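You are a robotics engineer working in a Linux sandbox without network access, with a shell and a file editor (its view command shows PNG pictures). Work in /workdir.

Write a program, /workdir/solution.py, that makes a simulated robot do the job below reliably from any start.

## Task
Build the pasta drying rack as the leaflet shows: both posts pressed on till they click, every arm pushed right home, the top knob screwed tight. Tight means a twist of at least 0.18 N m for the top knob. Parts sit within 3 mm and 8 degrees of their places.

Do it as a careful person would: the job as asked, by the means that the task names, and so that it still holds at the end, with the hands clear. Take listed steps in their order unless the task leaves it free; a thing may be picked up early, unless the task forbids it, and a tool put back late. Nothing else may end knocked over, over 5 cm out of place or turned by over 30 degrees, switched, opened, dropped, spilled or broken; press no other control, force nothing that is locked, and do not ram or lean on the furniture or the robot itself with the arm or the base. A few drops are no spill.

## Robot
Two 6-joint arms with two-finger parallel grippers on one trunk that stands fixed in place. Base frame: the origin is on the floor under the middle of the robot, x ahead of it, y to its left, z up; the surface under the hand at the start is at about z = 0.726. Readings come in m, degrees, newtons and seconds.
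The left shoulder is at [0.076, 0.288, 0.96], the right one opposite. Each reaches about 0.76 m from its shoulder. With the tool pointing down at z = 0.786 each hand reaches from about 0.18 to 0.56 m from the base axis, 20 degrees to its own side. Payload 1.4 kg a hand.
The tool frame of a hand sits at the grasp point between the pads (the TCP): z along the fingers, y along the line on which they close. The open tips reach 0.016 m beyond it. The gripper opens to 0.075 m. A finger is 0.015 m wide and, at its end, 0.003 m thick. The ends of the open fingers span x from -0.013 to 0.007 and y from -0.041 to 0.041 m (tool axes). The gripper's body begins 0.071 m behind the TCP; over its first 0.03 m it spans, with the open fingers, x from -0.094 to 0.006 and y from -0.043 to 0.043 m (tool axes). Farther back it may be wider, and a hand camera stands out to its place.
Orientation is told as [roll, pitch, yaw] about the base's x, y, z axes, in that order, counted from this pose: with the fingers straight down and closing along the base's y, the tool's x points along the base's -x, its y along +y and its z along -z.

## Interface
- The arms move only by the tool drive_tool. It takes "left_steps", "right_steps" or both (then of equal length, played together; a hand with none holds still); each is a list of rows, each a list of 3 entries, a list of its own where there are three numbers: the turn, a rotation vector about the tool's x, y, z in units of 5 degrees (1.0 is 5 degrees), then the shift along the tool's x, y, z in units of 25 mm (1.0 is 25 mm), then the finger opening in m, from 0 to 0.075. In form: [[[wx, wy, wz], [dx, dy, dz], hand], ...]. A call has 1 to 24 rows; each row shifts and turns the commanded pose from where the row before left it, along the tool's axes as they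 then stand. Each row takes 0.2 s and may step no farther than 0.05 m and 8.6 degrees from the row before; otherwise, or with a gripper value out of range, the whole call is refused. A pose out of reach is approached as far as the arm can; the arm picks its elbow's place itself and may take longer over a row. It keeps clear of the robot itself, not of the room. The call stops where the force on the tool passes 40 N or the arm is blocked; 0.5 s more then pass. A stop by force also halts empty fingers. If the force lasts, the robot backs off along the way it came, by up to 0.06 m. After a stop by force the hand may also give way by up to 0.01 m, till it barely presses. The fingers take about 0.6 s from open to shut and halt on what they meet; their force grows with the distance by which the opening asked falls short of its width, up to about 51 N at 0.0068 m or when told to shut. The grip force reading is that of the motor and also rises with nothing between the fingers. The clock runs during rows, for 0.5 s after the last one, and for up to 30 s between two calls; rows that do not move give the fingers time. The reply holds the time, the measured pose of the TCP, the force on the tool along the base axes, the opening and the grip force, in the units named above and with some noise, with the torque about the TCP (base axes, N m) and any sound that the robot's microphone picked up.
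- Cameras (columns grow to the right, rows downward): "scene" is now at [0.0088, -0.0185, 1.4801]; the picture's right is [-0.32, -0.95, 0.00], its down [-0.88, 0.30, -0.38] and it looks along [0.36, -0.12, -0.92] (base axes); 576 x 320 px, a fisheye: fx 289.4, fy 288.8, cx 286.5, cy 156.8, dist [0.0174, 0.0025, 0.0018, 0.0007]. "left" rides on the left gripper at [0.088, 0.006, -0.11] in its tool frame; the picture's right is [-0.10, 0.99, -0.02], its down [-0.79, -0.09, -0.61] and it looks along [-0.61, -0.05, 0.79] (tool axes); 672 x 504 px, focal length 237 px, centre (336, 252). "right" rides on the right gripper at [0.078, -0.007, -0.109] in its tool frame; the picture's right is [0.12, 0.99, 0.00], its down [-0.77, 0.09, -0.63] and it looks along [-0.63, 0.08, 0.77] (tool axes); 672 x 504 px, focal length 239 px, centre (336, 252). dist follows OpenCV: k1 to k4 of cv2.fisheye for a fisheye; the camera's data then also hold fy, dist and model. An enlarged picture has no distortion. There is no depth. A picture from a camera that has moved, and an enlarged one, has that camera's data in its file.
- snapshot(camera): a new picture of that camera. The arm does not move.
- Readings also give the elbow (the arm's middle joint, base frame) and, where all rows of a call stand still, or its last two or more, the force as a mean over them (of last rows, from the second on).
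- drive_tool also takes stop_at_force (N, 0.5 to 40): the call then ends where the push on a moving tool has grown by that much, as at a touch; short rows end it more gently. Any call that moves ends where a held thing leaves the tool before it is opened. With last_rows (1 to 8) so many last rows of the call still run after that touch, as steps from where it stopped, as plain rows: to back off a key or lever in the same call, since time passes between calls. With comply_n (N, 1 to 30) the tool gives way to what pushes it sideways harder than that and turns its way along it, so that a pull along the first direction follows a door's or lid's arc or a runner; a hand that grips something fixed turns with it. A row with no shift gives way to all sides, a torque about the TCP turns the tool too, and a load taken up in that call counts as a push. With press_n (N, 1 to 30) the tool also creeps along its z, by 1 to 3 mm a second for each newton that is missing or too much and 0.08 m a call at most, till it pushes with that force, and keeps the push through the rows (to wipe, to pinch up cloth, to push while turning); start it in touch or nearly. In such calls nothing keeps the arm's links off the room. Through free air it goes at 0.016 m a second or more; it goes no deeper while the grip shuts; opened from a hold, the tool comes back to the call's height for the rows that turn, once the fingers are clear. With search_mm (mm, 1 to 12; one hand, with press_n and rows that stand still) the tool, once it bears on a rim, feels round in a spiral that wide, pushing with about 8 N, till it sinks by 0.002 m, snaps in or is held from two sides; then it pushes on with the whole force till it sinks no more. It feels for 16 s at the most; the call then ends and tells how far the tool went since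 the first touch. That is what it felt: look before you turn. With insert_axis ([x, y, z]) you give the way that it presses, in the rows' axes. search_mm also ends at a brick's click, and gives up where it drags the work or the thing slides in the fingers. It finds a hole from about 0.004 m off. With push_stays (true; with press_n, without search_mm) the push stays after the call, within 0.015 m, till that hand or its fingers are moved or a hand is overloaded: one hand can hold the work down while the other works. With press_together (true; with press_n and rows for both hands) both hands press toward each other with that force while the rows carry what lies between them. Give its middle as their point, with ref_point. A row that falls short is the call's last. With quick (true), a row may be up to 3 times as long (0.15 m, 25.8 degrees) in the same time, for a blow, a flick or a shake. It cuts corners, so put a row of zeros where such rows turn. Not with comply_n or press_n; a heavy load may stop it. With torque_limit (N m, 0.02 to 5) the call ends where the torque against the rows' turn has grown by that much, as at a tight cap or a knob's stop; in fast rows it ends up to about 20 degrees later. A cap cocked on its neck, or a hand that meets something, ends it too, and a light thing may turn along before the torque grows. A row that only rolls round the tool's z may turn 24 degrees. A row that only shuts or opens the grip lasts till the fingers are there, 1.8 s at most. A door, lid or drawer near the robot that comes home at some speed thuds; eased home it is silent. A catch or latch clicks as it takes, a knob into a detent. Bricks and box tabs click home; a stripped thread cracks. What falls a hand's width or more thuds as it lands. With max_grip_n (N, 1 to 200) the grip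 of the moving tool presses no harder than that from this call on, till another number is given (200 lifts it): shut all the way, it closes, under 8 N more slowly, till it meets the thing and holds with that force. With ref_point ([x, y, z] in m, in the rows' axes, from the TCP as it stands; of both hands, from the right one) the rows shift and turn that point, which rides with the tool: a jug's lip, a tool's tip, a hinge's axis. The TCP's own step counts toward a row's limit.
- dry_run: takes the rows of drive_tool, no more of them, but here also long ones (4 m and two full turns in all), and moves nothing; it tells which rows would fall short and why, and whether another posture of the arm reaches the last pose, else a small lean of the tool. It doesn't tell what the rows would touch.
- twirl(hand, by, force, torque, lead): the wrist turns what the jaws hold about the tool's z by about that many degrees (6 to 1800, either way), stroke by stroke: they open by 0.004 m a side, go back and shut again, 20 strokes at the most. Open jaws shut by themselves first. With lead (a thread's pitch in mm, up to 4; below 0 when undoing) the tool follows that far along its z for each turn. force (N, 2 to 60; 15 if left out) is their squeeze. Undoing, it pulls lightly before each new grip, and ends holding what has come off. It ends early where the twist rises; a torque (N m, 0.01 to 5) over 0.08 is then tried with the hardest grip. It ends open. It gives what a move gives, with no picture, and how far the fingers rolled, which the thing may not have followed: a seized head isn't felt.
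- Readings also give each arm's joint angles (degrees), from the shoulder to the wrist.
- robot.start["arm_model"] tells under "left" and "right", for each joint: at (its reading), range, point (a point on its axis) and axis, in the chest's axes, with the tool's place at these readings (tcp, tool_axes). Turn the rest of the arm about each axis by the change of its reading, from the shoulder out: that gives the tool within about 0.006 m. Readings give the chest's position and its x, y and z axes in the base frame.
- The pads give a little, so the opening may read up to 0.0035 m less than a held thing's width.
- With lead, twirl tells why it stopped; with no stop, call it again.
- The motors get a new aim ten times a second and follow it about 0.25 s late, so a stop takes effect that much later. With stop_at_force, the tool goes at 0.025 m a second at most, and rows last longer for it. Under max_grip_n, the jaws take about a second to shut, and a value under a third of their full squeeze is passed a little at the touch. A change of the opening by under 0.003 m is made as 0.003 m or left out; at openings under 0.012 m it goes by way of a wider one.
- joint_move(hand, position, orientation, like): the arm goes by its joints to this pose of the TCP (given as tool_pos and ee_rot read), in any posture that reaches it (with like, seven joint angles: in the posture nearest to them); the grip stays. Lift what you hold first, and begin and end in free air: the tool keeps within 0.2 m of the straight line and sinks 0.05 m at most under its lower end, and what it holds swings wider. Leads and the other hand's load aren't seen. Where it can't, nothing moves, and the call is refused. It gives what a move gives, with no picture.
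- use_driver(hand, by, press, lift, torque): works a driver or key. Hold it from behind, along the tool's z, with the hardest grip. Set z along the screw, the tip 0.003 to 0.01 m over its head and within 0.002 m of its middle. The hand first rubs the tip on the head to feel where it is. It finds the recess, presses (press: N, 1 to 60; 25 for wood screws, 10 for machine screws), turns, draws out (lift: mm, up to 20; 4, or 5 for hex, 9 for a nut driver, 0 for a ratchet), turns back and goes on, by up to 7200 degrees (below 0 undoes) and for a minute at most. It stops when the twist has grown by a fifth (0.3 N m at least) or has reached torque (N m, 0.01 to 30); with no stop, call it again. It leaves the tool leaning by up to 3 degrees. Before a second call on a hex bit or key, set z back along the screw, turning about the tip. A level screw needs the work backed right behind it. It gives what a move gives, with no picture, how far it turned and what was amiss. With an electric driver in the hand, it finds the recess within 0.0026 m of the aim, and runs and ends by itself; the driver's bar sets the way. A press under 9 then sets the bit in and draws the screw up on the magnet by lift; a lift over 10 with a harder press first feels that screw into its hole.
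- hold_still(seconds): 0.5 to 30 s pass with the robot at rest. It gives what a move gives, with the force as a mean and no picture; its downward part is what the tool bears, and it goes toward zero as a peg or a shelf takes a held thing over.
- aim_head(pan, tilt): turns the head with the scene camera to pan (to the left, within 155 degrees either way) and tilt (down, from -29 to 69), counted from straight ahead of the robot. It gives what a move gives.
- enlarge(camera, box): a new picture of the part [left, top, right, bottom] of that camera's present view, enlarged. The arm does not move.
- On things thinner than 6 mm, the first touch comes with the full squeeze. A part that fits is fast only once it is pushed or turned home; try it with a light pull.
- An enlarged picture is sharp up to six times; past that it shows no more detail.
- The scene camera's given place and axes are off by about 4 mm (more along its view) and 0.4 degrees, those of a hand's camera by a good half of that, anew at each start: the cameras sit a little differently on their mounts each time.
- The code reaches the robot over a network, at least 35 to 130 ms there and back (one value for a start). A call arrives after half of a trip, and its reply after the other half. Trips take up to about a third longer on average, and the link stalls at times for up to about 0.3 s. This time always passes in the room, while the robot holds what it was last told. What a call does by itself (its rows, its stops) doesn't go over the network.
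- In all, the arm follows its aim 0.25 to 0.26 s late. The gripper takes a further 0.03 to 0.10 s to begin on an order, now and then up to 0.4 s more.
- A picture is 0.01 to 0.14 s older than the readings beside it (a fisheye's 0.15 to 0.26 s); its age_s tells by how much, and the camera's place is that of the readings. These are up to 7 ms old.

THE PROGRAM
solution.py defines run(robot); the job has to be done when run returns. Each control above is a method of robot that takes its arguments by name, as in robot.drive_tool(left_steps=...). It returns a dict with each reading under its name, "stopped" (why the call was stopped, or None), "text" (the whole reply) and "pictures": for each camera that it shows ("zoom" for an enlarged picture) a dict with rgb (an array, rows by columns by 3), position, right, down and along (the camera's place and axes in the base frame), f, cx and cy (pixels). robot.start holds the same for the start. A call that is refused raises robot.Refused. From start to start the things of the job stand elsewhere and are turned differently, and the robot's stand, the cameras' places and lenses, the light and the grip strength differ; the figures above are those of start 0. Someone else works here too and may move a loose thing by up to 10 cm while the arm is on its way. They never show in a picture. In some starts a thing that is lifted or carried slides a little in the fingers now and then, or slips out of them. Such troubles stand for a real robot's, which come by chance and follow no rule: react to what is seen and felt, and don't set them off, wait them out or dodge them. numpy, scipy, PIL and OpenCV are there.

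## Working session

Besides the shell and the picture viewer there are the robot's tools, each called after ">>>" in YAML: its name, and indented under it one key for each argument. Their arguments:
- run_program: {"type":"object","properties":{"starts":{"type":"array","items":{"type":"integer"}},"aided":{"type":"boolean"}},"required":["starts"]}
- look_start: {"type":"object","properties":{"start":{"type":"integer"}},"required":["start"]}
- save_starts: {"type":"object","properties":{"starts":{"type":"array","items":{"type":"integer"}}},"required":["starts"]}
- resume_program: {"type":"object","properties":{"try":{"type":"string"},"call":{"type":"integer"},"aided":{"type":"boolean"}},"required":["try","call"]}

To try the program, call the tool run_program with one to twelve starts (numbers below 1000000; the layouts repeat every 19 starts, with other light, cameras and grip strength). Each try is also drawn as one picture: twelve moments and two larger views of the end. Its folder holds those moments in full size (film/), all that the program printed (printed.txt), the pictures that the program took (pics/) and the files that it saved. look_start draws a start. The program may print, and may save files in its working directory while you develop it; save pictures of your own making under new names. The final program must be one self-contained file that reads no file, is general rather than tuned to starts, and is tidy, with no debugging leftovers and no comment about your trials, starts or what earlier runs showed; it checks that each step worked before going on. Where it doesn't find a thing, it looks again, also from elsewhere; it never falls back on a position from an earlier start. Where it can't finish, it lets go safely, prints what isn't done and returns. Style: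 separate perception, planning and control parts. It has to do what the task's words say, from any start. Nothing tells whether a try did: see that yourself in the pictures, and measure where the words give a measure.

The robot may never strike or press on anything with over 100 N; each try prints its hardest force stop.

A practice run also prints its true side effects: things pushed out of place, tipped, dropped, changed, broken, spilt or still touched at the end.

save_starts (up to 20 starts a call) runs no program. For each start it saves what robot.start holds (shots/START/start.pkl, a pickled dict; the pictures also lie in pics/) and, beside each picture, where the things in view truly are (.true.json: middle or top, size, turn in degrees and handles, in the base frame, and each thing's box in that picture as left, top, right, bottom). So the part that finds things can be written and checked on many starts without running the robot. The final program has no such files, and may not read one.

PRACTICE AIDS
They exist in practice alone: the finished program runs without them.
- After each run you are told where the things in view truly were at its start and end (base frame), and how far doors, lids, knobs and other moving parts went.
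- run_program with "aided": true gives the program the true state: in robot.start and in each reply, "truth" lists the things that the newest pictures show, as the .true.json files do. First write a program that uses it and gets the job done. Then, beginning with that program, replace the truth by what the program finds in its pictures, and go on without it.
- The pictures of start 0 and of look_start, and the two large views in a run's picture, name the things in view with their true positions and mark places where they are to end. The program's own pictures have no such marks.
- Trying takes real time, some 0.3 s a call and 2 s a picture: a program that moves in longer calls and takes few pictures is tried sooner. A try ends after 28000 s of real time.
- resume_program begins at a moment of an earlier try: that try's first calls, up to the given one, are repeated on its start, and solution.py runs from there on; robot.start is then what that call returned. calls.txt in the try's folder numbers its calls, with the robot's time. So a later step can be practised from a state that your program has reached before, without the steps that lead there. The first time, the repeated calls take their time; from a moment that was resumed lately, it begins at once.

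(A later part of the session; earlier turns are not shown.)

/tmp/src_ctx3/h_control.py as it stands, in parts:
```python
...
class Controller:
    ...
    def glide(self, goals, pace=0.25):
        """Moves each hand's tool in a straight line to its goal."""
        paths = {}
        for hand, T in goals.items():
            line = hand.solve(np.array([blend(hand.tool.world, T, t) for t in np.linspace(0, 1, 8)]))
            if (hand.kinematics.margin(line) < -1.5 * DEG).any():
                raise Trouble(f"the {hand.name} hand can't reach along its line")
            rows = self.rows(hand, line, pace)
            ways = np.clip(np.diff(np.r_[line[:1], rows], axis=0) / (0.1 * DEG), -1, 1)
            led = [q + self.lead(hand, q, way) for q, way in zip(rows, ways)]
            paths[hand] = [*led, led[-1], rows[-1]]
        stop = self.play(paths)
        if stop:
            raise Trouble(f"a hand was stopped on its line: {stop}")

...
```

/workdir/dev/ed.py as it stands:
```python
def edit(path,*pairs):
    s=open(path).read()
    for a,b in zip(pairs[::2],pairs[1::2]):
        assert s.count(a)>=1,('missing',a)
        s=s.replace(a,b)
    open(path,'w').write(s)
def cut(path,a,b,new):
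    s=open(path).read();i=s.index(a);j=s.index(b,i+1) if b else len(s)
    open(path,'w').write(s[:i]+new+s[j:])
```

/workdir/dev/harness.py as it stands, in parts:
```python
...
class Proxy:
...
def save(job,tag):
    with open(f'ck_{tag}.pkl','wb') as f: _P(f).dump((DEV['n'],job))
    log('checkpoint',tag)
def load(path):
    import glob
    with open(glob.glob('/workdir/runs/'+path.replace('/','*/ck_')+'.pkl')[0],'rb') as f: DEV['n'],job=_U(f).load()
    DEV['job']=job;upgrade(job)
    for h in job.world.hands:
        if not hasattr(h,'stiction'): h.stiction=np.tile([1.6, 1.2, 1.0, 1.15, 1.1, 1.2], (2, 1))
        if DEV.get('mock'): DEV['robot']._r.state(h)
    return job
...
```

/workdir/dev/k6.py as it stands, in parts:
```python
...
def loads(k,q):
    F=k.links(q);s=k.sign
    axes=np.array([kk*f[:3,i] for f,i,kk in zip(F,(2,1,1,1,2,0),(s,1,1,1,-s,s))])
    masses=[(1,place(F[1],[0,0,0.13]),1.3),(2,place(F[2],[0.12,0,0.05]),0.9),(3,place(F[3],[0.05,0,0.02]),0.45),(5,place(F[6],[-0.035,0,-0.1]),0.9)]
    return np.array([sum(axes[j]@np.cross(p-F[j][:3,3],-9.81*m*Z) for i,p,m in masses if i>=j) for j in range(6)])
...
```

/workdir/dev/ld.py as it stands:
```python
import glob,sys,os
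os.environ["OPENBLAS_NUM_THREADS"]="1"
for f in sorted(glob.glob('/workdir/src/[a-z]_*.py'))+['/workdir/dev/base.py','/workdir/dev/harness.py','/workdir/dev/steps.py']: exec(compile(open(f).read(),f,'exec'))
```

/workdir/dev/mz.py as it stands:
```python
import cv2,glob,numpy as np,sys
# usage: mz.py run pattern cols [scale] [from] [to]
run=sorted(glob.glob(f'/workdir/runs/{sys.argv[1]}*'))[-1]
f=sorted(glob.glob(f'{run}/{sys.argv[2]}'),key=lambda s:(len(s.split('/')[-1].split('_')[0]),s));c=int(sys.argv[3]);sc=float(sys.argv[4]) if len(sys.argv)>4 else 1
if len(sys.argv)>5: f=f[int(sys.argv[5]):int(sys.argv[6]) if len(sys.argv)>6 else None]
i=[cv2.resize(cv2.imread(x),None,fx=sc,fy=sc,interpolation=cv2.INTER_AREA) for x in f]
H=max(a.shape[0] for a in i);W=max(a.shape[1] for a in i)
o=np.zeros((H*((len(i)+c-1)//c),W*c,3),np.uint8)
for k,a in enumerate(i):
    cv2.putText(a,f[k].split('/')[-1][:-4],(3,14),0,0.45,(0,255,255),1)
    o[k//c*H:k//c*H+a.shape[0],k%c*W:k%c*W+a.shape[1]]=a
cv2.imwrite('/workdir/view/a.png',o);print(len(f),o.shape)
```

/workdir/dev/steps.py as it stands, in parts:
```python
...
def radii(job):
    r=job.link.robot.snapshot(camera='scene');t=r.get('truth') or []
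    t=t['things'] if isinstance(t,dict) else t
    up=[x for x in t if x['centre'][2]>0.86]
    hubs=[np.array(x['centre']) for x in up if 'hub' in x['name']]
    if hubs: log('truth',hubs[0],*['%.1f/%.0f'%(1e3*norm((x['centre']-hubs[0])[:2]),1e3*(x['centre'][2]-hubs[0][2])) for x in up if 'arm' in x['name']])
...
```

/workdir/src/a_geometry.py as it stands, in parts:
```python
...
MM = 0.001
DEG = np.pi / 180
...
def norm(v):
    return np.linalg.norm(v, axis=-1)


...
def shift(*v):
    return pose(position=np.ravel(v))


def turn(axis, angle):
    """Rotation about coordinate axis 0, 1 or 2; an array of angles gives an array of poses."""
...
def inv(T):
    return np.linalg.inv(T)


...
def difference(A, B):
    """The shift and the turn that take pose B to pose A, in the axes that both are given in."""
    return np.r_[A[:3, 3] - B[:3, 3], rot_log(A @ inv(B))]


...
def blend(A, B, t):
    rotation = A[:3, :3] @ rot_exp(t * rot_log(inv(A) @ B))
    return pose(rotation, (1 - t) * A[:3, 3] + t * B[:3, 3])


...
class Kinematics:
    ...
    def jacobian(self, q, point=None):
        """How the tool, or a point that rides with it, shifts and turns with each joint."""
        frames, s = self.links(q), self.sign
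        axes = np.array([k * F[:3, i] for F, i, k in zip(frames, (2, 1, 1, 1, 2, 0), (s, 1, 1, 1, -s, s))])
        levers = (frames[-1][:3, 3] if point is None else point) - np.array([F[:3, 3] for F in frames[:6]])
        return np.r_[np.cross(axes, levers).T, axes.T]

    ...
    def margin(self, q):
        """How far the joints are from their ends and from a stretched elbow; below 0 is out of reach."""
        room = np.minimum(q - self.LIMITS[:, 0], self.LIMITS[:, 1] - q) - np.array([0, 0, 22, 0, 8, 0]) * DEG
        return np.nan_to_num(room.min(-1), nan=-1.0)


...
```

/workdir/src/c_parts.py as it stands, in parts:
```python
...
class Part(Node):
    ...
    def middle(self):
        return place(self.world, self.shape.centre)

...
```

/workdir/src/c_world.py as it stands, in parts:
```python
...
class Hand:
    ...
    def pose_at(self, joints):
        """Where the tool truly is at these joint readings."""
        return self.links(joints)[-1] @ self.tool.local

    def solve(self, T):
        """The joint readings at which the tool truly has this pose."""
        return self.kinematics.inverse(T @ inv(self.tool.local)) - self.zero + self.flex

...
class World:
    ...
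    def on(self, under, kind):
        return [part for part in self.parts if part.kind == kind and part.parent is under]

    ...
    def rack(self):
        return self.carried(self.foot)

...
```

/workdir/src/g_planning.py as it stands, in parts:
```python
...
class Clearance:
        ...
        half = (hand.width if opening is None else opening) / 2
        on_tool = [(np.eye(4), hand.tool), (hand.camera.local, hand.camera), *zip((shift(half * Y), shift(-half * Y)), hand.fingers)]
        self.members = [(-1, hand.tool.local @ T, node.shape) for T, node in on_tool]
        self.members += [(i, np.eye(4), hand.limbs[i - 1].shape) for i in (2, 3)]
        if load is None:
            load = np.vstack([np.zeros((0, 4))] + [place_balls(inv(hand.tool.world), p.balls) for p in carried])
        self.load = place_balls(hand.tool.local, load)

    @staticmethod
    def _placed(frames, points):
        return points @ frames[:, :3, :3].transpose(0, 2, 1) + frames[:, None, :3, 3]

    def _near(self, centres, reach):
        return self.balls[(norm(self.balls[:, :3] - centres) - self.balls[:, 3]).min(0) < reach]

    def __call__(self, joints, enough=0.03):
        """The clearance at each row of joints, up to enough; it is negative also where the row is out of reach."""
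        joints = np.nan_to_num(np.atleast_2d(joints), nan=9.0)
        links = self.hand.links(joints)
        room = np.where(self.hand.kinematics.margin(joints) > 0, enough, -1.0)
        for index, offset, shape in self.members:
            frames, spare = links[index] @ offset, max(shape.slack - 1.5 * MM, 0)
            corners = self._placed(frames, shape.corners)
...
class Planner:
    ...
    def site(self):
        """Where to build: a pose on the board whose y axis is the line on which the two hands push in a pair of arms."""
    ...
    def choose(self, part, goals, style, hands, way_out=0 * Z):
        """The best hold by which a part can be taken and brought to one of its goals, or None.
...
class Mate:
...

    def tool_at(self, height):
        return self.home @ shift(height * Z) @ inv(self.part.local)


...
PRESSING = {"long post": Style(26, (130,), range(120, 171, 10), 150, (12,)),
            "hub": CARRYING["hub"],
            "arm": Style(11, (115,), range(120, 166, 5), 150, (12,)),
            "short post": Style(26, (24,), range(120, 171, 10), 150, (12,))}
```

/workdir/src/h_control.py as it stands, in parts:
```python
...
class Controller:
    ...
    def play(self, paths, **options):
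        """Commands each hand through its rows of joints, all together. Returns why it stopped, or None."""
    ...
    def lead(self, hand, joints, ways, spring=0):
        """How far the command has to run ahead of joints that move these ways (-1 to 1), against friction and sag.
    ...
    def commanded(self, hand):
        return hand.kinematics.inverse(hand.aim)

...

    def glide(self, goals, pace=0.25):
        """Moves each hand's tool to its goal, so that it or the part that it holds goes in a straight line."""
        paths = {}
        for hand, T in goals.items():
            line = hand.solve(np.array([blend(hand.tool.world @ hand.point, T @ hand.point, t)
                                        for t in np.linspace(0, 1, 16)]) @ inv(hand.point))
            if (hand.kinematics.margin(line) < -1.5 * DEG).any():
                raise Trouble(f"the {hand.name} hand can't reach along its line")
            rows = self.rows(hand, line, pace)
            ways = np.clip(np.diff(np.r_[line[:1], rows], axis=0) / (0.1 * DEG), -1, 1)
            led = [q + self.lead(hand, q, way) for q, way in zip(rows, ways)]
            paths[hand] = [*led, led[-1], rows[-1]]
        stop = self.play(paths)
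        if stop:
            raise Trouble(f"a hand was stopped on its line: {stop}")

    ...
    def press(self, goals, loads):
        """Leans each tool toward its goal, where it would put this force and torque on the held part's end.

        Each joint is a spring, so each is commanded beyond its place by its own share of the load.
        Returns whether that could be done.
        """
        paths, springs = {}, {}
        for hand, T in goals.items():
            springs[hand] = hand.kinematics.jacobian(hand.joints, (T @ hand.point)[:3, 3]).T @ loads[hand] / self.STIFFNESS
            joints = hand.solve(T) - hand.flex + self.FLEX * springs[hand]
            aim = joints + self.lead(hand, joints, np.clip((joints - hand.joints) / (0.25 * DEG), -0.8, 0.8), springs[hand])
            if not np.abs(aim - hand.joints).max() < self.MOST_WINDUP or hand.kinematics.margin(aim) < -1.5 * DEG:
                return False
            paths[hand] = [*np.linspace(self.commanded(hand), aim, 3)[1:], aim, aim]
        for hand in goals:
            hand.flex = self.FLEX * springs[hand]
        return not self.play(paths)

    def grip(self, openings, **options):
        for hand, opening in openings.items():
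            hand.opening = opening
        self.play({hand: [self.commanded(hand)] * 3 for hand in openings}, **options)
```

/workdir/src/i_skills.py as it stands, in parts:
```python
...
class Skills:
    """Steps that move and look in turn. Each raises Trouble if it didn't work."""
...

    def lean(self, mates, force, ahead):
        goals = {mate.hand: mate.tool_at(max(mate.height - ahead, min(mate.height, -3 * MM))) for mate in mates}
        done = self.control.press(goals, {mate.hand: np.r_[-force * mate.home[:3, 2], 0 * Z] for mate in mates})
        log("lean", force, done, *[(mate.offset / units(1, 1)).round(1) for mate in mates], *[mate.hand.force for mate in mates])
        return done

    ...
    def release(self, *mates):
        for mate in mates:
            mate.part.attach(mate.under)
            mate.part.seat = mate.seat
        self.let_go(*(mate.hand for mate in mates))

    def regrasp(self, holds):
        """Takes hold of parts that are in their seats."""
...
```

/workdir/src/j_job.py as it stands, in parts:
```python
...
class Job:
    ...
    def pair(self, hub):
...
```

>>> resume_program:
  try: "027_start0"
  call: 163
  aided: true

```text
start 0: the program ran to its end; ended at 411 s after 137 calls; force stops 0; side effects: none; picture: runs/031_start0/film.png
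truly, at the start (base frame, m): rack foot middle [0.36, -0.001, 0.751], turned -114.0 degrees; six-sided hub middle [0.606, -0.023, 0.743], turned -156.0 degrees; drying arm middle [0.446, 0.141, 0.749], turned 167.0 degrees; drying arm middle [0.455, 0.178, 0.749], turned 167.0 degrees; drying arm middle [0.464, 0.216, 0.749], turned 167.0 degrees; drying arm middle [0.473, 0.254, 0.749], turned 167.0 degrees; drying arm middle [0.482, 0.292, 0.749], turned 167.0 degrees; drying arm middle [0.491, 0.329, 0.749], turned 167.0 degrees; six-sided hub middle [0.503, -0.329, 0.747], turned -67.0 degrees; drying arm middle [0.377, -0.147, 0.749], turned 167.0 degrees; drying arm middle [0.368, -0.185, 0.749], turned 167.0 degrees; drying arm middle [0.359, -0.222, 0.749], turned 167.0 degrees; drying arm middle [0.35, -0.26, 0.749], turned 167.0 degrees; drying arm middle [0.341, -0.298, 0.749], turned 167.0 degrees; drying arm middle [0.332, -0.336, 0.749], turned 167.0 degrees; long post middle [0.524, -0.03, 0.748], turned 167.0 degrees
truly, at the end (base frame, m): rack foot middle [0.353, 0.011, 0.751], turned -93.0 degrees; six-sided hub middle [0.606, -0.023, 0.743], turned -156.0 degrees; drying arm middle [0.359, 0.094, 0.915], turned 87.0 degrees; drying arm middle [0.455, 0.178, 0.749], turned 167.0 degrees; drying arm middle [0.464, 0.216, 0.749], turned 167.0 degrees; drying arm middle [0.473, 0.254, 0.749], turned 167.0 degrees; drying arm middle [0.482, 0.292, 0.749], turned 167.0 degrees; drying arm middle [0.491, 0.329, 0.749], turned 167.0 degrees; six-sided hub middle [0.353, 0.01, 0.904], turned 24.0 degrees; drying arm middle [0.347, -0.072, 0.915], turned -94.0 degrees; drying arm middle [0.368, -0.185, 0.749], turned 167.0 degrees; drying arm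 middle [0.359, -0.222, 0.749], turned 167.0 degrees; drying arm middle [0.35, -0.26, 0.749], turned 167.0 degrees; drying arm middle [0.341, -0.298, 0.749], turned 167.0 degrees; drying arm middle [0.332, -0.336, 0.749], turned 167.0 degrees; long post middle [0.353, 0.011, 0.84], turned -95.0 degrees
#163 [346.7  13.5 734.5   0.    0.    0. ] 0.0009825747125594996
```

```bash
cd /workdir; dev/lg 031
```

```text
#163 [346.7 13.5 734.5 0. 0. 0. ] 0.0009825747125594996
#163 face 24.554818140781087 [-0.819 14.812 -0. ]
#167 rack 0.94(289)/0.92(234) [345.9 -0.1 750. ] lon-0.8 hub0.3
#172 take hub (([-0.4, -0.6, 0. , -0.4, 0. , 0. ]), 0.0512)
#179 rack 0.94(292)/0.93(185) [348.7 12. 750. ] lon-0.8 hub0.2
#181 face 0.3765514043432069 [-2.717 2.22 -0. ]
#181 fetch arm left 0.6 90.5 tilt 240
#184 locate arm 0.97(131) 0.86(605) 0.97 [-2.7 2.2 -0.6 -0. -0.2 -0.1]
#186 take arm (([0.2, 0.3, 0.7, 0.1, -0.2, -0.3]), 0.0098)
#188 in hand arm 0.92 [-0.8 0.1 1.3 0. 0.1 -0. ]
#191 in hand arm 0.94 [-0.5 -0.3 1.2 -0.1 -0.1 -0. ]
#193 look 0.93(47)/0.92(576) 1.00(30)/0.93(35) [1.2 -1.7 38.9 -0.6 -1.3 0.1] doubt 0.34 [348.7 11.8 750.1]
#200 look 1.00(54)/0.93(580) 1.00(30)/0.94(35) [-0.8 0.7 16.9 0.1 1. 0.7] doubt 0.27 [348.5 11.7 750.1]
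#203 look 0.95(51)/0.93(580) 1.00(31)/0.93(35) [-0.3 -1. 16.9 -0.2 0.5 0.1] doubt 0.27 [348.5 11.7 750.2]
#207 look 1.00(48)/0.93(580) 1.00(30)/0.98(21) [-0. 0.5 14.2 0.3 0.2 -0.1] doubt 0.59 [348.5 11.7 750.2]
#208 creep [-0.4 -0.2 11.2 -0.3 -0.3 -0.5]
#209 lean 0.0 True [0.8 0.7 9.9 -0. -0.3 0. ] [-4.8 2.9 -1.97]
#210 lean 0.75 True [-1. -0.5 5.7 0. 0.1 -0.1] [-3.52 4.08 -1.92]
#211 lean 0 True [-0.9 -0.7 6.3 0. 0.1 -0.1] [0.93 0.03 0.77]
#213 look 0.95(48)/0.93(581) 1.00(25)/1.00(14) [1.3 -0.3 8.2 -3.1 -0.6 0.2] doubt 1.66 [349. 10.7 750.2]
#217 checkpoint left
#217 fetch arm right 0.7 90.5 tilt 240
#220 locate arm 0.94(131) 0.92(552) 0.94 [-0.8 -1.2 -0.1 -0.2 -0.1 -0.2]
#223 take arm (([0.5, 0.7, 0.1, -0.4, 0.3, 0. ]), 0.01)
#225 in hand arm 0.94 [-0.6 -0.3 1.1 -0.1 -0.2 -0.1]
#229 in hand arm 0.93 [1.3 -0.2 0.9 -0.2 -0.5 0.1]
#231 look 0.88(28)/0.92(594) 0.95(34)/0.93(30) [2.8 0.4 41.1 0.3 -0.7 0.2] doubt 0.40 [349. 10.6 750.2]
#237 look 0.96(40)/0.92(597) 0.96(38)/0.94(27) [1.3 -0.8 16.5 -0.3 0.1 0.7] doubt 0.35 [348.5 10.5 750.3]
#241 look 0.95(46)/0.93(599) 0.92(39)/0.95(27) [0.4 0.6 14.9 -0.1 0.8 0.9] doubt 0.32 [348.5 10.5 750.3]
#242 creep [1. -0.6 13.3 0.1 1.1 0.3]
#243 creep [1.1 -1.1 12.4 0.3 0.8 0.5]
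#244 lean 0.0 True [1.1 -0.5 11.8 0.1 -0.4 0.1] [-3.87 -4.22 -2.73]
#245 lean 0.75 True [0.5 -0.5 10.1 -0. -0.1 -0. ] [-3.81 -3.94 -2.36]
#246 lean 1.5 True [-0.1 -0.8 5.7 -0.1 0.3 0.2] [-3.44 -4.73 -2.07]
#247 lean 0 True [0.8 -0.4 6.4 -0.1 -0.1 -0.1] [-4.58 -3.96 -2.42]
#249 look 0.93(43)/0.93(598) 0.91(34)/1.00(6) [0.3 -0.4 8.1 0.5 0.3 -0.6] doubt 1.67 [348.3 12.2 750.3]
#253 checkpoint right
#260 rack 0.88(733)/0.90(748)/0.93(804) [348.4 12.2 750.3] lon-0.0 arm8.3 arm8.7 hub0.6
#263 take arm (([1. , 0.4, -1. , 0.1, 0.6, -0.2]), 0.0101) (([-0.2, 0.3, -1. , -0.1, -0. , 0. ]), 0.01)
#264 lean 6 True [1.9 -1.2 7.5 -0.4 -0.3 0. ] [0.2 1.1 6.8 0.4 -0.1 -0.3] [-4.64 6.25 1.1 ] [-1.55 -8.73 -1.73]
#265 truth [0.354 0.011 0.904] 87.1/12 88.4/12
#266 lean 6 True [1.4 -1.8 7.4 -0.4 -0.4 0. ] [0.7 1.4 6.4 0.5 -0.1 -0.4] [-3.65 9.13 0.72] [-1.79 -11.68 2.66]
#267 truth [0.354 0.011 0.904] 87.2/12 88.3/12
#268 lean 10 True [1.3 -1.2 7.4 -0.3 -0.3 0. ] [0.3 2. 6.1 0.4 -0.1 0.1] [-2.97 11.37 2.2 ] [-2.3 -13.25 2.26]
#269 truth [0.354 0.011 0.904] 87.2/12 87.3/12
#270 lean 14 True [1.4 -0.9 7. -0.2 -0.3 -0.1] [-0.1 1.9 4.9 0.4 -0. 0. ] [-0.11 14.67 2.27] [-1.75 -14.78 2.09]
#271 truth [0.354 0.011 0.904] 87.2/12 86.3/12
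#272 lean 14 True [1.3 -1.3 6.8 -0.3 -0.3 0. ] [0.1 2.1 4.7 0.4 -0.1 -0. ] [0.15 16.61 2.32] [-2.94 -16.17 3.03]
#273 truth [0.354 0.011 0.904] 87.2/12 86.3/12
#274 lean 18 True [1. -0.9 5.2 -0.1 -0.3 -0.2] [0.1 1.4 3.7 0.2 -0.1 0.1] [-0.08 18.15 1.81] [-4.38 -18.67 3.86]
#275 truth [0.354 0.011 0.904] 86.2/12 86.3/12
#276 lean 18 True [1.1 -1.3 4.6 -0.1 -0.3 -0.2] [0.1 1.5 3.5 0.3 -0.1 -0. ] [1.5 19.55 3.27] [-2.39 -20.03 3.33]
#277 truth [0.354 0.011 0.904] 85.2/12 85.3/12
#278 lean 22 True [0.7 -1.1 3.2 -0.6 0. 0.6] [-0.3 2.1 2.9 0.4 -0.1 -0.2] [3.78 24.62 3.28] [-0.33 -25.51 4.33]
#279 truth [0.354 0.011 0.904] 84.1/11 85.3/12
#280 lean 22 True [1.2 -1.1 3. -0.5 -0. 0.4] [-0.1 1.8 2.5 0.3 -0. 0. ] [-0.42 24.21 1.69] [-3.04 -24.4 4.05]
#281 truth [0.354 0.011 0.904] 84.1/11 85.3/12
#282 lean 26 True [1. -1.5 2.5 -0.5 -0. 0.3] [-0. 2.1 2.1 0.4 -0.1 -0.1] [1.8 28.62 1.5 ] [-1.79 -28.53 4.21]
#283 truth [0.354 0.011 0.904] 84.2/11 84.3/12
#284 lean 30 True [1. -1.1 1.6 -0.4 -0. 0.3] [0.5 1.5 1. 0.3 -0.1 -0.3] [1.73 32.94 2.52] [-3.23 -31.96 5.07]
#285 truth [0.354 0.01 0.904] 84.2/11 83.3/12
#286 lean 30 True [1.2 -0.9 1.3 -0.3 -0.1 0.3] [0.8 1.9 0.3 0.3 -0.1 -0.4] [2.43 32.93 2.31] [-2.19 -32.44 4.61]
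#287 truth [0.354 0.01 0.904] 84.2/11 82.3/11
#288 lean 15.0 True [1.7 -1.2 3.2 -0.4 -0.1 0.3] [1.4 1.4 1.4 0.3 -0.3 -0.5] [-1.73 10.97 -1.41] [0.68 -13.27 0.55]
#289 truth [0.354 0.01 0.904] 84.1/11 82.3/11
#290 lean 0 True [1.9 -1.6 4.3 -0.5 -0.2 0.2] [1.5 1.8 2.7 0.4 -0.2 -0.4] [-2.14 -0.15 -1.58] [1.41 -0.41 -1.46]
#291 truth [0.353 0.011 0.905] 83.2/10 83.2/10
#296 rack 0.87(745)/0.88(734)/0.93(789) [350. 12.1 750.2] lon0.1 arm2.9 arm4.2 hub0.5
#300 checkpoint pair
```

```bash
cd /workdir && python - <<'E'
exec(open('dev/ed.py').read())
cut('src/h_control.py','        paths, springs = {}, {}','    def grip(','''        paths, springs = {}, {}
        count = 2 + int(max(norm(difference(T, hand.tool.world)[3:]) for hand, T in goals.items()) / (3 * DEG))
        for hand, T in goals.items():
            line, paths[hand] = self.line(hand, T, count), []
            for before, joints in zip(line, line[1:]):
                point = (hand.pose_at(joints) @ hand.point)[:3, 3]
                spring = springs[hand] = hand.kinematics.jacobian(joints, point).T @ loads[hand] / self.STIFFNESS
                windup = self.lead(hand, joints, np.clip((joints - before) / (0.25 * DEG), -0.8, 0.8), spring)
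                paths[hand].append(joints + windup + self.FLEX * spring - hand.flex)
                if not np.abs(windup).max() < self.MOST_WINDUP or hand.kinematics.margin(paths[hand][-1]) < -1.5 * DEG:
                    return False
        for hand, path in paths.items():
            hand.flex = self.FLEX * springs[hand]
            paths[hand] = [(self.commanded(hand) + path[0]) / 2, *path, path[-1], path[-1]]
        return not self.play(paths)

''')
cut('src/h_control.py','''            line = hand.solve(np.array([blend''','''            if (hand.kinematics.margin(line)''','''            line = self.line(hand, T, 16)
''')
edit('src/h_control.py','''    def glide(self''','''    @staticmethod
    def line(hand, T, count):
        """So many rows of joints that take the tool to this pose, with what it holds going straight."""
        ends = hand.tool.world @ hand.point, T @ hand.point
        return hand.solve(np.array([blend(*ends, t) for t in np.linspace(0, 1, count)]) @ inv(hand.point))

    def glide(self''','''Moves each hand's tool to its goal, so that it or the part that it holds goes in a straight line.''',"Moves each hand's tool in a straight line to its goal.")
edit('src/g_planning.py','''    def tool_at(self, height):
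        return self.home @ shift(height * Z) @ inv''','''    def tool_at(self, height, spin=0):
        return self.home @ shift(height * Z) @ turn(2, spin) @ inv''')
edit('src/i_skills.py','def lean(self, mates, force, ahead):','def lean(self, mates, force, ahead, spin=0):','min(mate.height, -3 * MM)))','min(mate.height, -3 * MM)), spin)')
E
cat > dev/t.py <<'E'
def run(robot):
    Proxy(robot);job=load('031/right');w=job.world;c=job.control;s=job.skills
    hub=[p for p in w.parts if p.kind=='hub' and p.parent][0]
    arms=sorted(w.on(hub,'arm'),key=lambda p:-p.middle[1])
    m=s.regrasp([job.planner.choose(p,[p.world],PRESSING['arm'],[h]) for p,h in zip(arms,w.hands)]);save(job,'held')
    for F,a in [(6,0),(12,0),(16,0),(16,0),(16,10),(16,-10),(16,10),(16,-10),(21,-10),(21,10),(21,-10),(21,10),(26,10),(26,-10),(26,10),(26,-10),(31,-10),(31,10),(31,0),(15,0),(0,0)]:
        s.lean(m,F,0.002,a*DEG);radii(job)
    s.release(*m);job.eyes.rack(w.hands,3);radii(job);save(job,'rel')
E
python dev/mock.py; grep lean /tmp/mock/dev.txt | head -8; dev/mk
```

```text
#263 lean 6 True [-1.3 -0.6  6.5 -0.2  0.2 -0.1] [-2.2  0.2  6.5  0.1  0.3  0.2] [0 0 0] [0 0 0]
#265 lean 12 True [-1.5 -0.2  4.9 -0.1  0.2 -0.1] [-1.6 -0.4  4.9  0.   0.2  0. ] [0 0 0] [0 0 0]
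#267 lean 16 True [-1.5 -1.1  3.4 -0.1  0.2 -0.2] [-2.   0.3  3.4  0.   0.2  0.1] [0 0 0] [0 0 0]
#269 lean 16 True [-1.1 -1.   1.8 -0.1  0.1 -0.1] [-2.3  0.9  1.9  0.1  0.2  0.2] [0 0 0] [0 0 0]
#271 lean 16 True [-1.7 -1.3  1.  -0.3  0.3  9.7] [-0.3  1.2  0.5  0.2  0.1  9.6] [0 0 0] [0 0 0]
#273 lean 16 True [ 2.3 -1.6  0.8 -0.3 -0.4 -9.7] [ 0.8 -0.  -0.8  0.1 -0.2 -9.7] [0 0 0] [0 0 0]
#275 lean 16 True [-1.4 -1.6  0.4 -0.4  0.3  9.7] [-0.2  1.5 -1.9  0.2  0.1  9.6] [0 0 0] [0 0 0]
#277 lean 16 True [ 2.2 -1.6  0.2 -0.3 -0.4 -9.7] [ 0.4 -1.  -3.2 -0.1 -0.2 -9.7] [0 0 0] [0 0 0]
```

>>> resume_program:
  try: "031_start0"
  call: 253
  aided: true

```text
start 0: the program crashed; ended at 377 s after 10 calls; force stops 0; side effects: rack arm0 is still touched; picture: runs/032_start0/film.png
truly, at the start (base frame, m): rack foot middle [0.36, -0.001, 0.751], turned -114.0 degrees; six-sided hub middle [0.606, -0.023, 0.743], turned -156.0 degrees; drying arm middle [0.446, 0.141, 0.749], turned 167.0 degrees; drying arm middle [0.455, 0.178, 0.749], turned 167.0 degrees; drying arm middle [0.464, 0.216, 0.749], turned 167.0 degrees; drying arm middle [0.473, 0.254, 0.749], turned 167.0 degrees; drying arm middle [0.482, 0.292, 0.749], turned 167.0 degrees; drying arm middle [0.491, 0.329, 0.749], turned 167.0 degrees; six-sided hub middle [0.503, -0.329, 0.747], turned -67.0 degrees; drying arm middle [0.377, -0.147, 0.749], turned 167.0 degrees; drying arm middle [0.368, -0.185, 0.749], turned 167.0 degrees; drying arm middle [0.359, -0.222, 0.749], turned 167.0 degrees; drying arm middle [0.35, -0.26, 0.749], turned 167.0 degrees; drying arm middle [0.341, -0.298, 0.749], turned 167.0 degrees; drying arm middle [0.332, -0.336, 0.749], turned 167.0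 degrees; long post middle [0.524, -0.03, 0.748], turned 167.0 degrees
truly, at the end (base frame, m): rack foot middle [0.352, 0.012, 0.751], turned -93.0 degrees; six-sided hub middle [0.606, -0.023, 0.743], turned -156.0 degrees; drying arm middle [0.355, 0.101, 0.912], turned 89.0 degrees; drying arm middle [0.455, 0.178, 0.749], turned 167.0 degrees; drying arm middle [0.464, 0.216, 0.749], turned 167.0 degrees; drying arm middle [0.473, 0.254, 0.749], turned 167.0 degrees; drying arm middle [0.482, 0.292, 0.749], turned 167.0 degrees; drying arm middle [0.491, 0.329, 0.749], turned 167.0 degrees; six-sided hub middle [0.352, 0.012, 0.904], turned 25.0 degrees; drying arm middle [0.445, -0.092, 0.741], turned -124.0 degrees; drying arm middle [0.368, -0.185, 0.749], turned 167.0 degrees; drying arm middle [0.359, -0.222, 0.749], turned 167.0 degrees; drying arm middle [0.35, -0.26, 0.749], turned 167.0 degrees; drying arm middle [0.341, -0.298, 0.749], turned 167.0 degrees; drying arm middle [0.332, -0.336, 0.749], turned 167.0 degrees; long post middle [0.352, 0.012, 0.84], turned -95.0 degrees
Traceback (most recent call last):
  File "solution.py", line 2132, in run
    m=s.regrasp([job.planner.choose(p,[p.world],PRESSING['arm'],[h]) for p,h in zip(arms,w.hands)]);save(job,'held')
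  File "solution.py", line 1880, in regrasp
    self.take(*holds)
    ~~~~~~~~~^^^^^^^^
  File "solution.py", line 1778, in take
    raise Trouble(f"the fingers missed the {part.kind}")
<run_path>.Trouble: the fingers missed the arm
```

```bash
cd /workdir; dev/lg 032 | awk '/truth/{print p, $(NF-1),$NF;p="";next}{if(p)print p;p=$0}'
```

```text
#260 rack 0.83(730)/0.83(749)/0.80(805) [347.9 14.1 750.3] lon-0.1 arm8.5 arm8.3 hub0.7
```

```bash
cd /workdir && cat runs/032*/dev.txt | cut -c1-200; tail -14 runs/032*/calls.txt | cut -c1-150; python dev/mz.py 032 'f*.jpg' 3 0.75
```

```text
#260 rack 0.83(730)/0.83(749)/0.80(805) [347.9  14.1 750.3] lon-0.1 arm8.5 arm8.3 hub0.7
#262 tap l [ 0.    0.14 -0.   -0.49 -0.2   0.13] [ 0.03 -0.01  0.05 -0.37 -0.21  0.29]
#262 tap r [ 0.    0.    0.    0.16 -0.45 -0.25] [-0.14 -0.04  0.01  0.52 -0.35 -0.29]
#263 take arm (array([ 0.4,  0.4, -0.4,  0.3,  0.2, -0.2]), 0.0101) (array([-1.1, -0.1, -1. ,  0.3,  0.1,  0.3]), 0.0)
250 355.0 s drive_tool
251 357.4 s drive_tool
252 362.2 s drive_tool
253 363.1 s joint_move
254 366.6 s drive_tool
255 367.4 s joint_move
256 370.8 s drive_tool
257 371.5 s joint_move
258 371.6 s enlarge
259 371.7 s enlarge
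260 371.8 s enlarge
261 374.8 s drive_tool
262 376.0 s drive_tool
263 377.4 s drive_tool
3 (432, 1512, 3)
```

View /workdir/view/a.png

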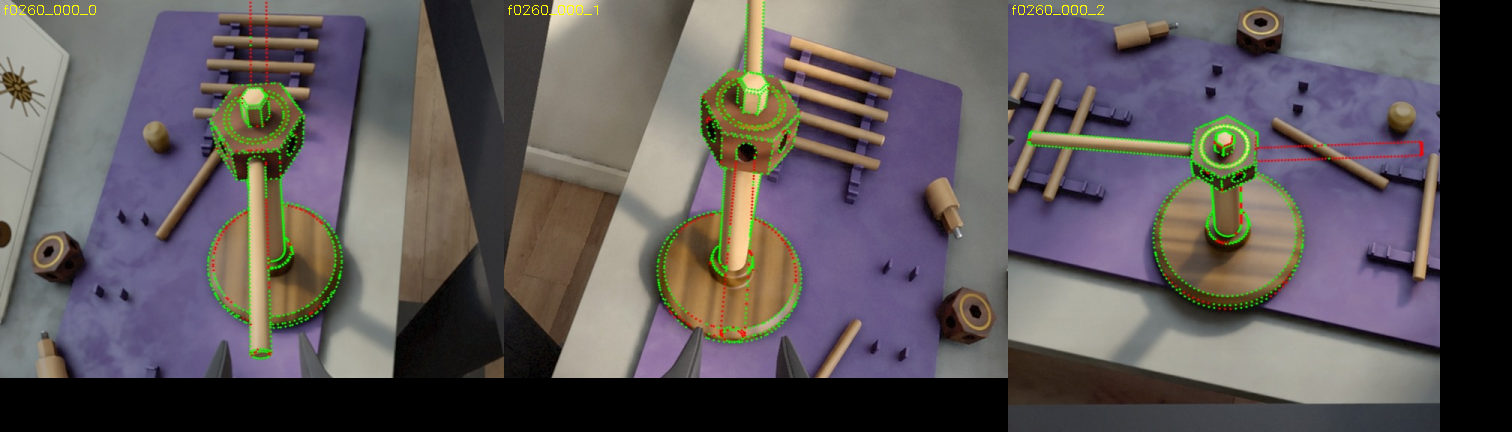

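```bash
cd /workdir && ls runs/032*/film; python dev/mz.py 032 'film/*' 3 0.8 0 6
```

```text
00_241s.png
01_254s.png
02_268s.png
03_268s.png
04_283s.png
05_299s.png
06_315s.png
07_333s.png
08_351s.png
09_351s.png
10_371s.png
11_377s.png
6 (640, 1536, 3)
```

View /workdir/view/a.png

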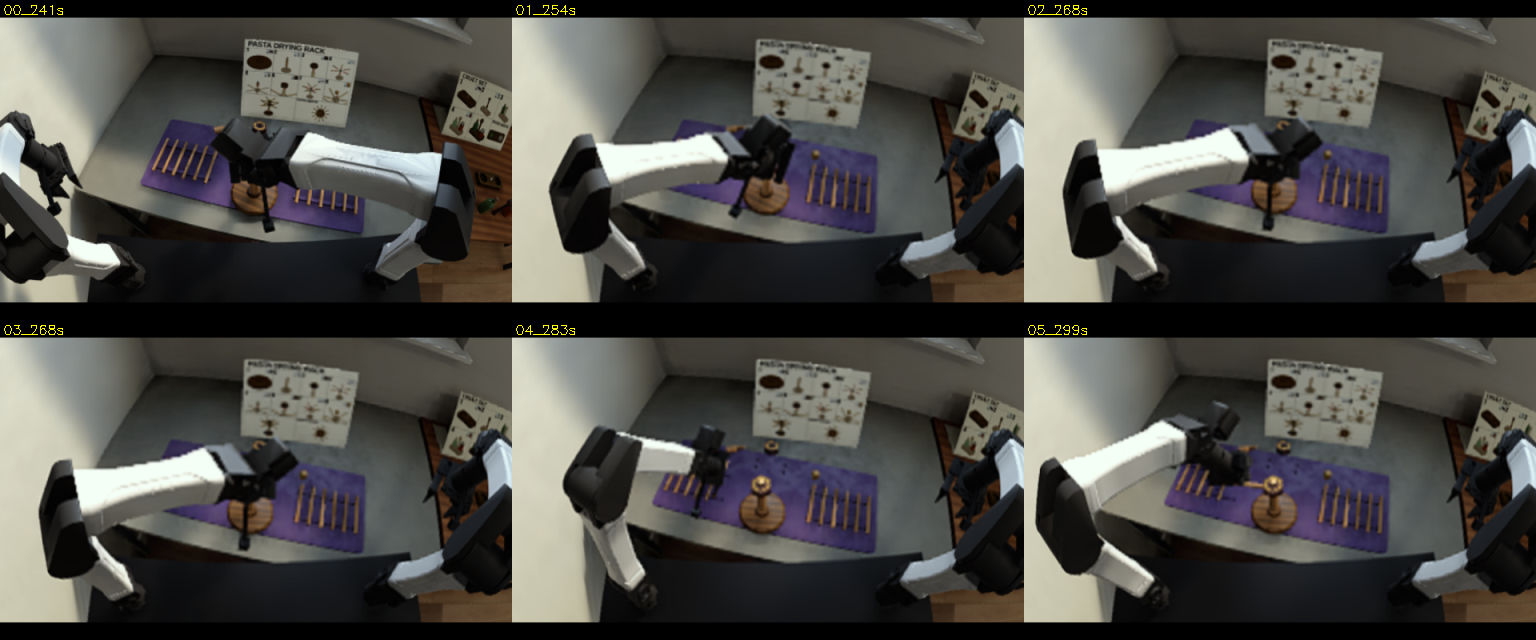

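```bash
cd /workdir && cat > dev/t.py <<'E'
def run(robot):
    Proxy(robot);job=load('027/hub');w=job.world;c=job.control;s=job.skills
    hub=[p for p in w.parts if p.kind=='hub' and p.parent][0]
    job.site=job.planner.site()
    def push(s,m,*a):
        save(job,'held')
        for F,a in [(6,0),(12,0),(16,0),(16,0),(16,10),(16,-10),(16,10),(16,-10),(21,-10),(21,10),(21,-10),(21,10),(26,10),(26,-10),(26,10),(26,-10),(31,-10),(31,10),(31,0),(15,0),(0,0)]:
            s.lean(m,F,0.002,a*DEG);radii(job)
    Skills.push=push
    job.pair(hub);save(job,'pair');job.eyes.rack();radii(job)
E
python dev/mock.py; dev/mk
```

```text
(no output)
```

>>> resume_program:
  try: "027_start0"
  call: 163
  aided: true

```text
start 0: the program ran to its end; ended at 450 s after 165 calls; force stops 0; side effects: none; picture: runs/033_start0/film.png
truly, at the start (base frame, m): rack foot middle [0.36, -0.001, 0.751], turned -114.0 degrees; six-sided hub middle [0.606, -0.023, 0.743], turned -156.0 degrees; drying arm middle [0.446, 0.141, 0.749], turned 167.0 degrees; drying arm middle [0.455, 0.178, 0.749], turned 167.0 degrees; drying arm middle [0.464, 0.216, 0.749], turned 167.0 degrees; drying arm middle [0.473, 0.254, 0.749], turned 167.0 degrees; drying arm middle [0.482, 0.292, 0.749], turned 167.0 degrees; drying arm middle [0.491, 0.329, 0.749], turned 167.0 degrees; six-sided hub middle [0.503, -0.329, 0.747], turned -67.0 degrees; drying arm middle [0.377, -0.147, 0.749], turned 167.0 degrees; drying arm middle [0.368, -0.185, 0.749], turned 167.0 degrees; drying arm middle [0.359, -0.222, 0.749], turned 167.0 degrees; drying arm middle [0.35, -0.26, 0.749], turned 167.0 degrees; drying arm middle [0.341, -0.298, 0.749], turned 167.0 degrees; drying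 arm middle [0.332, -0.336, 0.749], turned 167.0 degrees; long post middle [0.524, -0.03, 0.748], turned 167.0 degrees
truly, at the end (base frame, m): rack foot middle [0.35, 0.014, 0.751], turned -91.0 degrees; six-sided hub middle [0.606, -0.023, 0.743], turned -156.0 degrees; drying arm middle [0.352, 0.094, 0.913], turned 89.0 degrees; drying arm middle [0.455, 0.178, 0.749], turned 167.0 degrees; drying arm middle [0.464, 0.216, 0.749], turned 167.0 degrees; drying arm middle [0.473, 0.254, 0.749], turned 167.0 degrees; drying arm middle [0.482, 0.292, 0.749], turned 167.0 degrees; drying arm middle [0.491, 0.329, 0.749], turned 167.0 degrees; six-sided hub middle [0.35, 0.014, 0.904], turned 28.0 degrees; drying arm middle [0.348, -0.067, 0.909], turned -91.0 degrees; drying arm middle [0.368, -0.185, 0.749], turned 167.0 degrees; drying arm middle [0.359, -0.222, 0.749], turned 167.0 degrees; drying arm middle [0.35, -0.26, 0.749], turned 167.0 degrees; drying arm middle [0.341, -0.298, 0.749], turned 167.0 degrees; drying arm middle [0.332, -0.336, 0.749], turned 167.0 degrees; long post middle [0.35, 0.014, 0.84], turned -93.0 degrees
```

```bash
cd /workdir; dev/lg 033 'in hand\|locate' | awk '/truth/{print p, $(NF-1),$NF;p="";next}{if(p)print p;p=$0}'
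```

```text
#163 face 24.554818140781087 [-0.819 14.812 -0. ]
#167 rack 0.93(289)/0.92(235) [345.9 -0.1 750. ] lon-0.8 hub0.3
#173 take hub (([-0.3, -0.5, -0.4, -0.6, -0.3, 0.3]), 0.0512)
#179 rack 0.92(292)/0.94(172) [347.2 12.5 750. ] lon-0.8 hub0.2
#181 face 0.4475157762786868 [-1.126 1.852 -0. ]
#181 fetch arm left 0.6 90.5 tilt 240
#186 take arm (([-0.7, 0.5, 0.9, 0.2, -0.3, -0. ]), 0.0097)
#193 look 0.93(47)/0.92(575) 1.00(29)/0.93(35) [1.3 -0.7 38.6 -0.3 -1.1 0.2] doubt 0.36 [346.8 12. 750.1]
#202 look 0.99(52)/0.93(579) 1.00(30)/0.92(33) [-0.9 0.5 17.3 -0.8 -0.1 -0. ] doubt 0.30 [347.1 12.3 750.1]
#211 look 0.98(52)/0.93(580) 1.00(30)/0.98(20) [0.3 0.6 14.2 -0.1 0.2 -0.1] doubt 0.54 [347.1 12.3 750.1]
#212 creep [0.4 0.9 12.3 -0.4 -0.1 -0.1]
#213 lean 0.0 True [0.3 2.2 9.2 0.1 -0.1 0. ] [-4.51 3.44 -2.12]
#214 lean 0.75 True [0.1 1.5 6.4 -0.1 0. 0. ] [-4.3 3.99 -1.77]
#215 lean 0 True [0.6 0.6 7.8 -0.1 0. 0. ] [-3.72 1.81 -1.02]
#217 look 0.97(53)/0.93(581) 1.00(23)/1.00(14) [0.3 0.6 8. -0.5 0.4 0.3] doubt 1.72 [346.8 12.3 750.2]
#221 checkpoint left
#221 fetch arm right 0.7 90.5 tilt 240
#229 take arm (([-0.7, 0.4, 0.5, -0.3, 0.1, 0.2]), 0.0099)
#237 look 0.95(36)/0.92(596) 0.94(36)/0.92(33) [-2.1 0.7 39.4 -0.1 1.2 0.2] doubt 0.38 [346.7 12.2 750.2]
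#246 look 0.98(35)/0.92(601) 0.94(38)/0.93(28) [0.3 -1.8 16.1 -0.5 0.7 -0.2] doubt 0.33 [346.5 12.2 750.2]
#252 look 0.90(38)/0.92(599) 0.91(38)/0.91(28) [-0.1 -0.2 16.5 -0. 0.6 0.1] doubt 0.37 [346.6 12.3 750.2]
#253 creep [0.3 -1.7 13.8 0.2 -0.2 0.6]
#254 creep [0.1 -1. 12. 0.3 0.2 0.5]
#255 lean 0.0 True [0.1 -1.7 9.7 -0.1 0.1 0.3] [-4.01 -3.82 -2.22]
#256 lean 0.75 True [0.5 -0.9 7.6 -0.1 -0.1 -0. ] [-3.83 -4.87 -2.13]
#257 lean 1.5 True [-0.9 -0.1 3.8 -0.2 0.3 0.3] [-3.35 -4.27 -1.75]
#258 lean 0 True [0.2 0.5 3.9 -0.1 0.1 0.1] [-3.02 -2.9 -2.06]
#260 look 0.97(39)/0.92(594) 0.93(34)/1.00(6) [1.8 0.4 7.6 -0.2 -0.3 0.3] doubt 1.63 [347.4 16.5 750.2]
#264 checkpoint right
#271 rack 0.88(743)/0.91(745)/0.94(804) [347.2 16.4 750.2] lon-0.1 arm8.2 arm8.5 hub0.5
#275 take arm (([0.2, 0.5, -0.2, 0.1, 0.8, 0.2]), 0.0101) (([-0.5, 0. , -0.2, 0.1, 0.4, -0. ]), 0.0101)
#275 checkpoint held
#276 lean 6 True [0. 0.8 7.3 -0.2 0.2 0.6] [1.4 -0.2 7. 0.1 -0.3 -0.5] [-0.3 7.36 -2.15] [-0.7 -6.99 -1.54] 88.0/12 88.0/12
#278 lean 12 True [0.4 0.3 6.5 -0.3 -0. 0.6] [1.1 0.4 5.8 0.2 -0.3 -0.7] [-0.29 15.03 0.79] [-0.12 -13.9 1.25] 88.0/12 87.0/12
#280 lean 16 True [-0. -0.2 4.2 -0.1 0.1 0.3] [0.7 0.2 4.4 0. -0.2 -0.2] [-0.58 17.68 1.26] [0.25 -17.68 2.29] 85.0/12 86.0/12
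#282 lean 16 True [0.2 -0.2 3.8 -0.1 -0. 0.3] [0.5 0.2 4. -0. -0.1 -0.1] [1.29 19.19 1.84] [-1.41 -18.43 2.81] 85.1/12 86.0/12
#284 lean 16 True [0.5 0.1 2.9 -0.2 -0. 9.5] [0.5 -0.3 1. -0.2 -0.1 9.7] [-4.78 13.7 1.78] [4.43 -15.96 1.08] 84.1/12 83.0/11
#286 lean 16 True [-0.4 0.1 1.9 -0.4 0.2 -8.9] [3.4 -0.3 -1.1 -0.1 -0.3 -9.6] [4.49 16.57 1.69] [-5.55 -13.73 1.9 ] 83.0/11 81.0/10
#288 lean 16 True [0.7 0.4 0.7 0.1 0.1 9.4] [2.9 0.8 -1.6 0.3 -0.4 9.3] [-5.15 13.94 0.95] [4.31 -15.85 0.44] 82.0/11 80.0/10
#290 lean 16 True [-0.6 0.5 -0.3 -0.5 0.4 -8.2] [4.3 0.2 -1.7 -0.4 -0.8 -7.9] [4.54 17.97 1.42] [-5.56 -15.02 2.33] 81.0/11 80.0/10
#292 lean 21 True [-0. 0.7 -0.9 -0.2 0.3 -9.5] [3.9 -0.5 -2.3 -0.1 -0.8 -9.2] [2.51 23.8 1.89] [2.74 -22.99 2.11] 81.0/11 80.0/9
#294 lean 21 True [0.4 1.2 -2.1 0.3 0.3 9.2] [3.9 0.9 -1.9 0.3 -0.3 9. ] [-5.3 19.44 3.08] [4.39 -20.17 0.71] 80.0/11 80.0/9
#296 lean 21 True [0.3 0.4 -2. -1. 0.2 -7.6] [5.3 0. -1.9 -0.4 -1. -7.9] [4.64 21.58 1.9 ] [-6.08 -19.42 3.32] 80.0/10 81.0/9
#298 lean 21 True [0.8 1.7 -2.3 0.3 0.1 9.2] [5.1 1.6 -2.1 0.5 -0.3 8.9] [-5.57 19.54 1.33] [4.71 -20.28 0.64] 81.0/11 80.0/8
#300 lean 26 True [0.4 2.1 -2.9 0.2 0. 9.7] [4.1 1.7 -2.5 0.4 -0.3 9.2] [-3.81 27.07 2.28] [-0.35 -25.48 -0.38] 80.0/11 80.0/8
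#302 lean 26 True [1. 0.7 -2.2 -0.6 -0. -7.7] [7.2 -0.1 -2.4 -0.3 -1.2 -8. ] [4.9 25.63 2.16] [-5.72 -24.89 3.5 ] 81.0/10 80.0/8
#304 lean 26 True [1.6 2.5 -2.5 0.5 -0. 9.1] [7.7 1.7 -2.4 0.4 -0.8 8.5] [-5.12 21.97 1.34] [5.12 -23.39 0.79] 80.0/10 80.0/7
#306 lean 26 True [1.2 0.2 -2.5 -0.7 -0.1 -8.1] [8.1 -1.6 -2.2 -0.4 -1.5 -8. ] [5.3 23.81 2.21] [-5.66 -21.36 2.02] 80.0/10 80.0/7
#308 lean 31 True [1.7 0.4 -3.2 -0.5 -0.1 -8.7] [8.2 -1.6 -2.4 -0.2 -1.6 -9.2] [-1.39 29.14 2.2 ] [-4.2 -27.19 2.35] 80.0/10 80.0/7
#310 lean 31 True [1.6 2.8 -3.5 0.6 0. 9. ] [8.3 1.4 -2.2 0.4 -1.1 8.6] [-4.99 27.8 3.56] [5.15 -27.56 1.1 ] 80.0/10 81.0/7
#312 lean 31 True [1.7 1.7 -3.4 -0.4 0. 2.1] [7.8 -0.2 -2. -0.3 -1.5 0.9] [4.96 28.74 3.35] [-5.67 -24.97 2.07] 80.0/10 81.0/7
#314 lean 15 True [1.9 1.1 -2.8 -0.3 -0.1 1.5] [8.2 -0.4 -1.4 -0.2 -1.5 0.5] [0.74 15.27 -0.61] [2.07 -13.87 0.28] 80.0/10 81.0/7
#316 lean 0 True [1.8 0.3 -1.7 -0.4 -0.1 0.9] [8.6 -1. -1.1 0. -1.5 -0.2] [0.13 3. -2.08] [4.83 -3.96 -0.28] 80.0/10 81.0/7
#322 rack 0.88(745)/0.89(740)/0.87(780) [346.4 15.5 750.2] lon0.1 arm-0.7 arm0.6 hub0.5
#326 checkpoint pair
#327 rack 0.88(794) [346.4 15.5 750.2] lon0.1 arm-0.3 arm0.9 hub0.6 80.0/9 81.0/5
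```

```bash
cd /workdir && ls runs | head -12; for r in 001 002 003 004; do ls runs/$r*/pics | head -30 | tr '\n' ' '; echo; done; python dev/mz.py 001 'pics/*zoom.png' 4 0.5
```

```text
002_start1
003_start1
004_start1
005_start1
006_start1
007_start0
007_start13
007_start15
007_start19
007_start2
007_start20
007_start21

000_left.json 000_left.png 000_right.json 000_right.png 000_scene.json 000_scene.png 
000_left.json 000_left.png 000_right.json 000_right.png 000_scene.json 000_scene.png 002_scene.json 002_scene.png 003_zoom.json 003_zoom.png 004_zoom.json 004_zoom.png 005_zoom.json 005_zoom.png 006_zoom.json 006_zoom.png 007_zoom.json 007_zoom.png 
000_left.json 000_left.png 000_right.json 000_right.png 000_scene.json 000_scene.png 064_scene.json 064_scene.png 065_zoom.json 065_zoom.png 066_zoom.json 066_zoom.png 067_zoom.json 067_zoom.png 068_zoom.json 068_zoom.png ls: cannot access 'runs/001*/pics': No such file or directory
Traceback (most recent call last):
  File "/workdir/dev/mz.py", line 3, in <module>
    run=sorted(glob.glob(f'/workdir/runs/{sys.argv[1]}*'))[-1]
        ~~~~~~~~~~~~~~~~~~~~~~~~~~~~~~~~~~~~~~~~~~~~~~~~~~^^^^
IndexError: list index out of range
```

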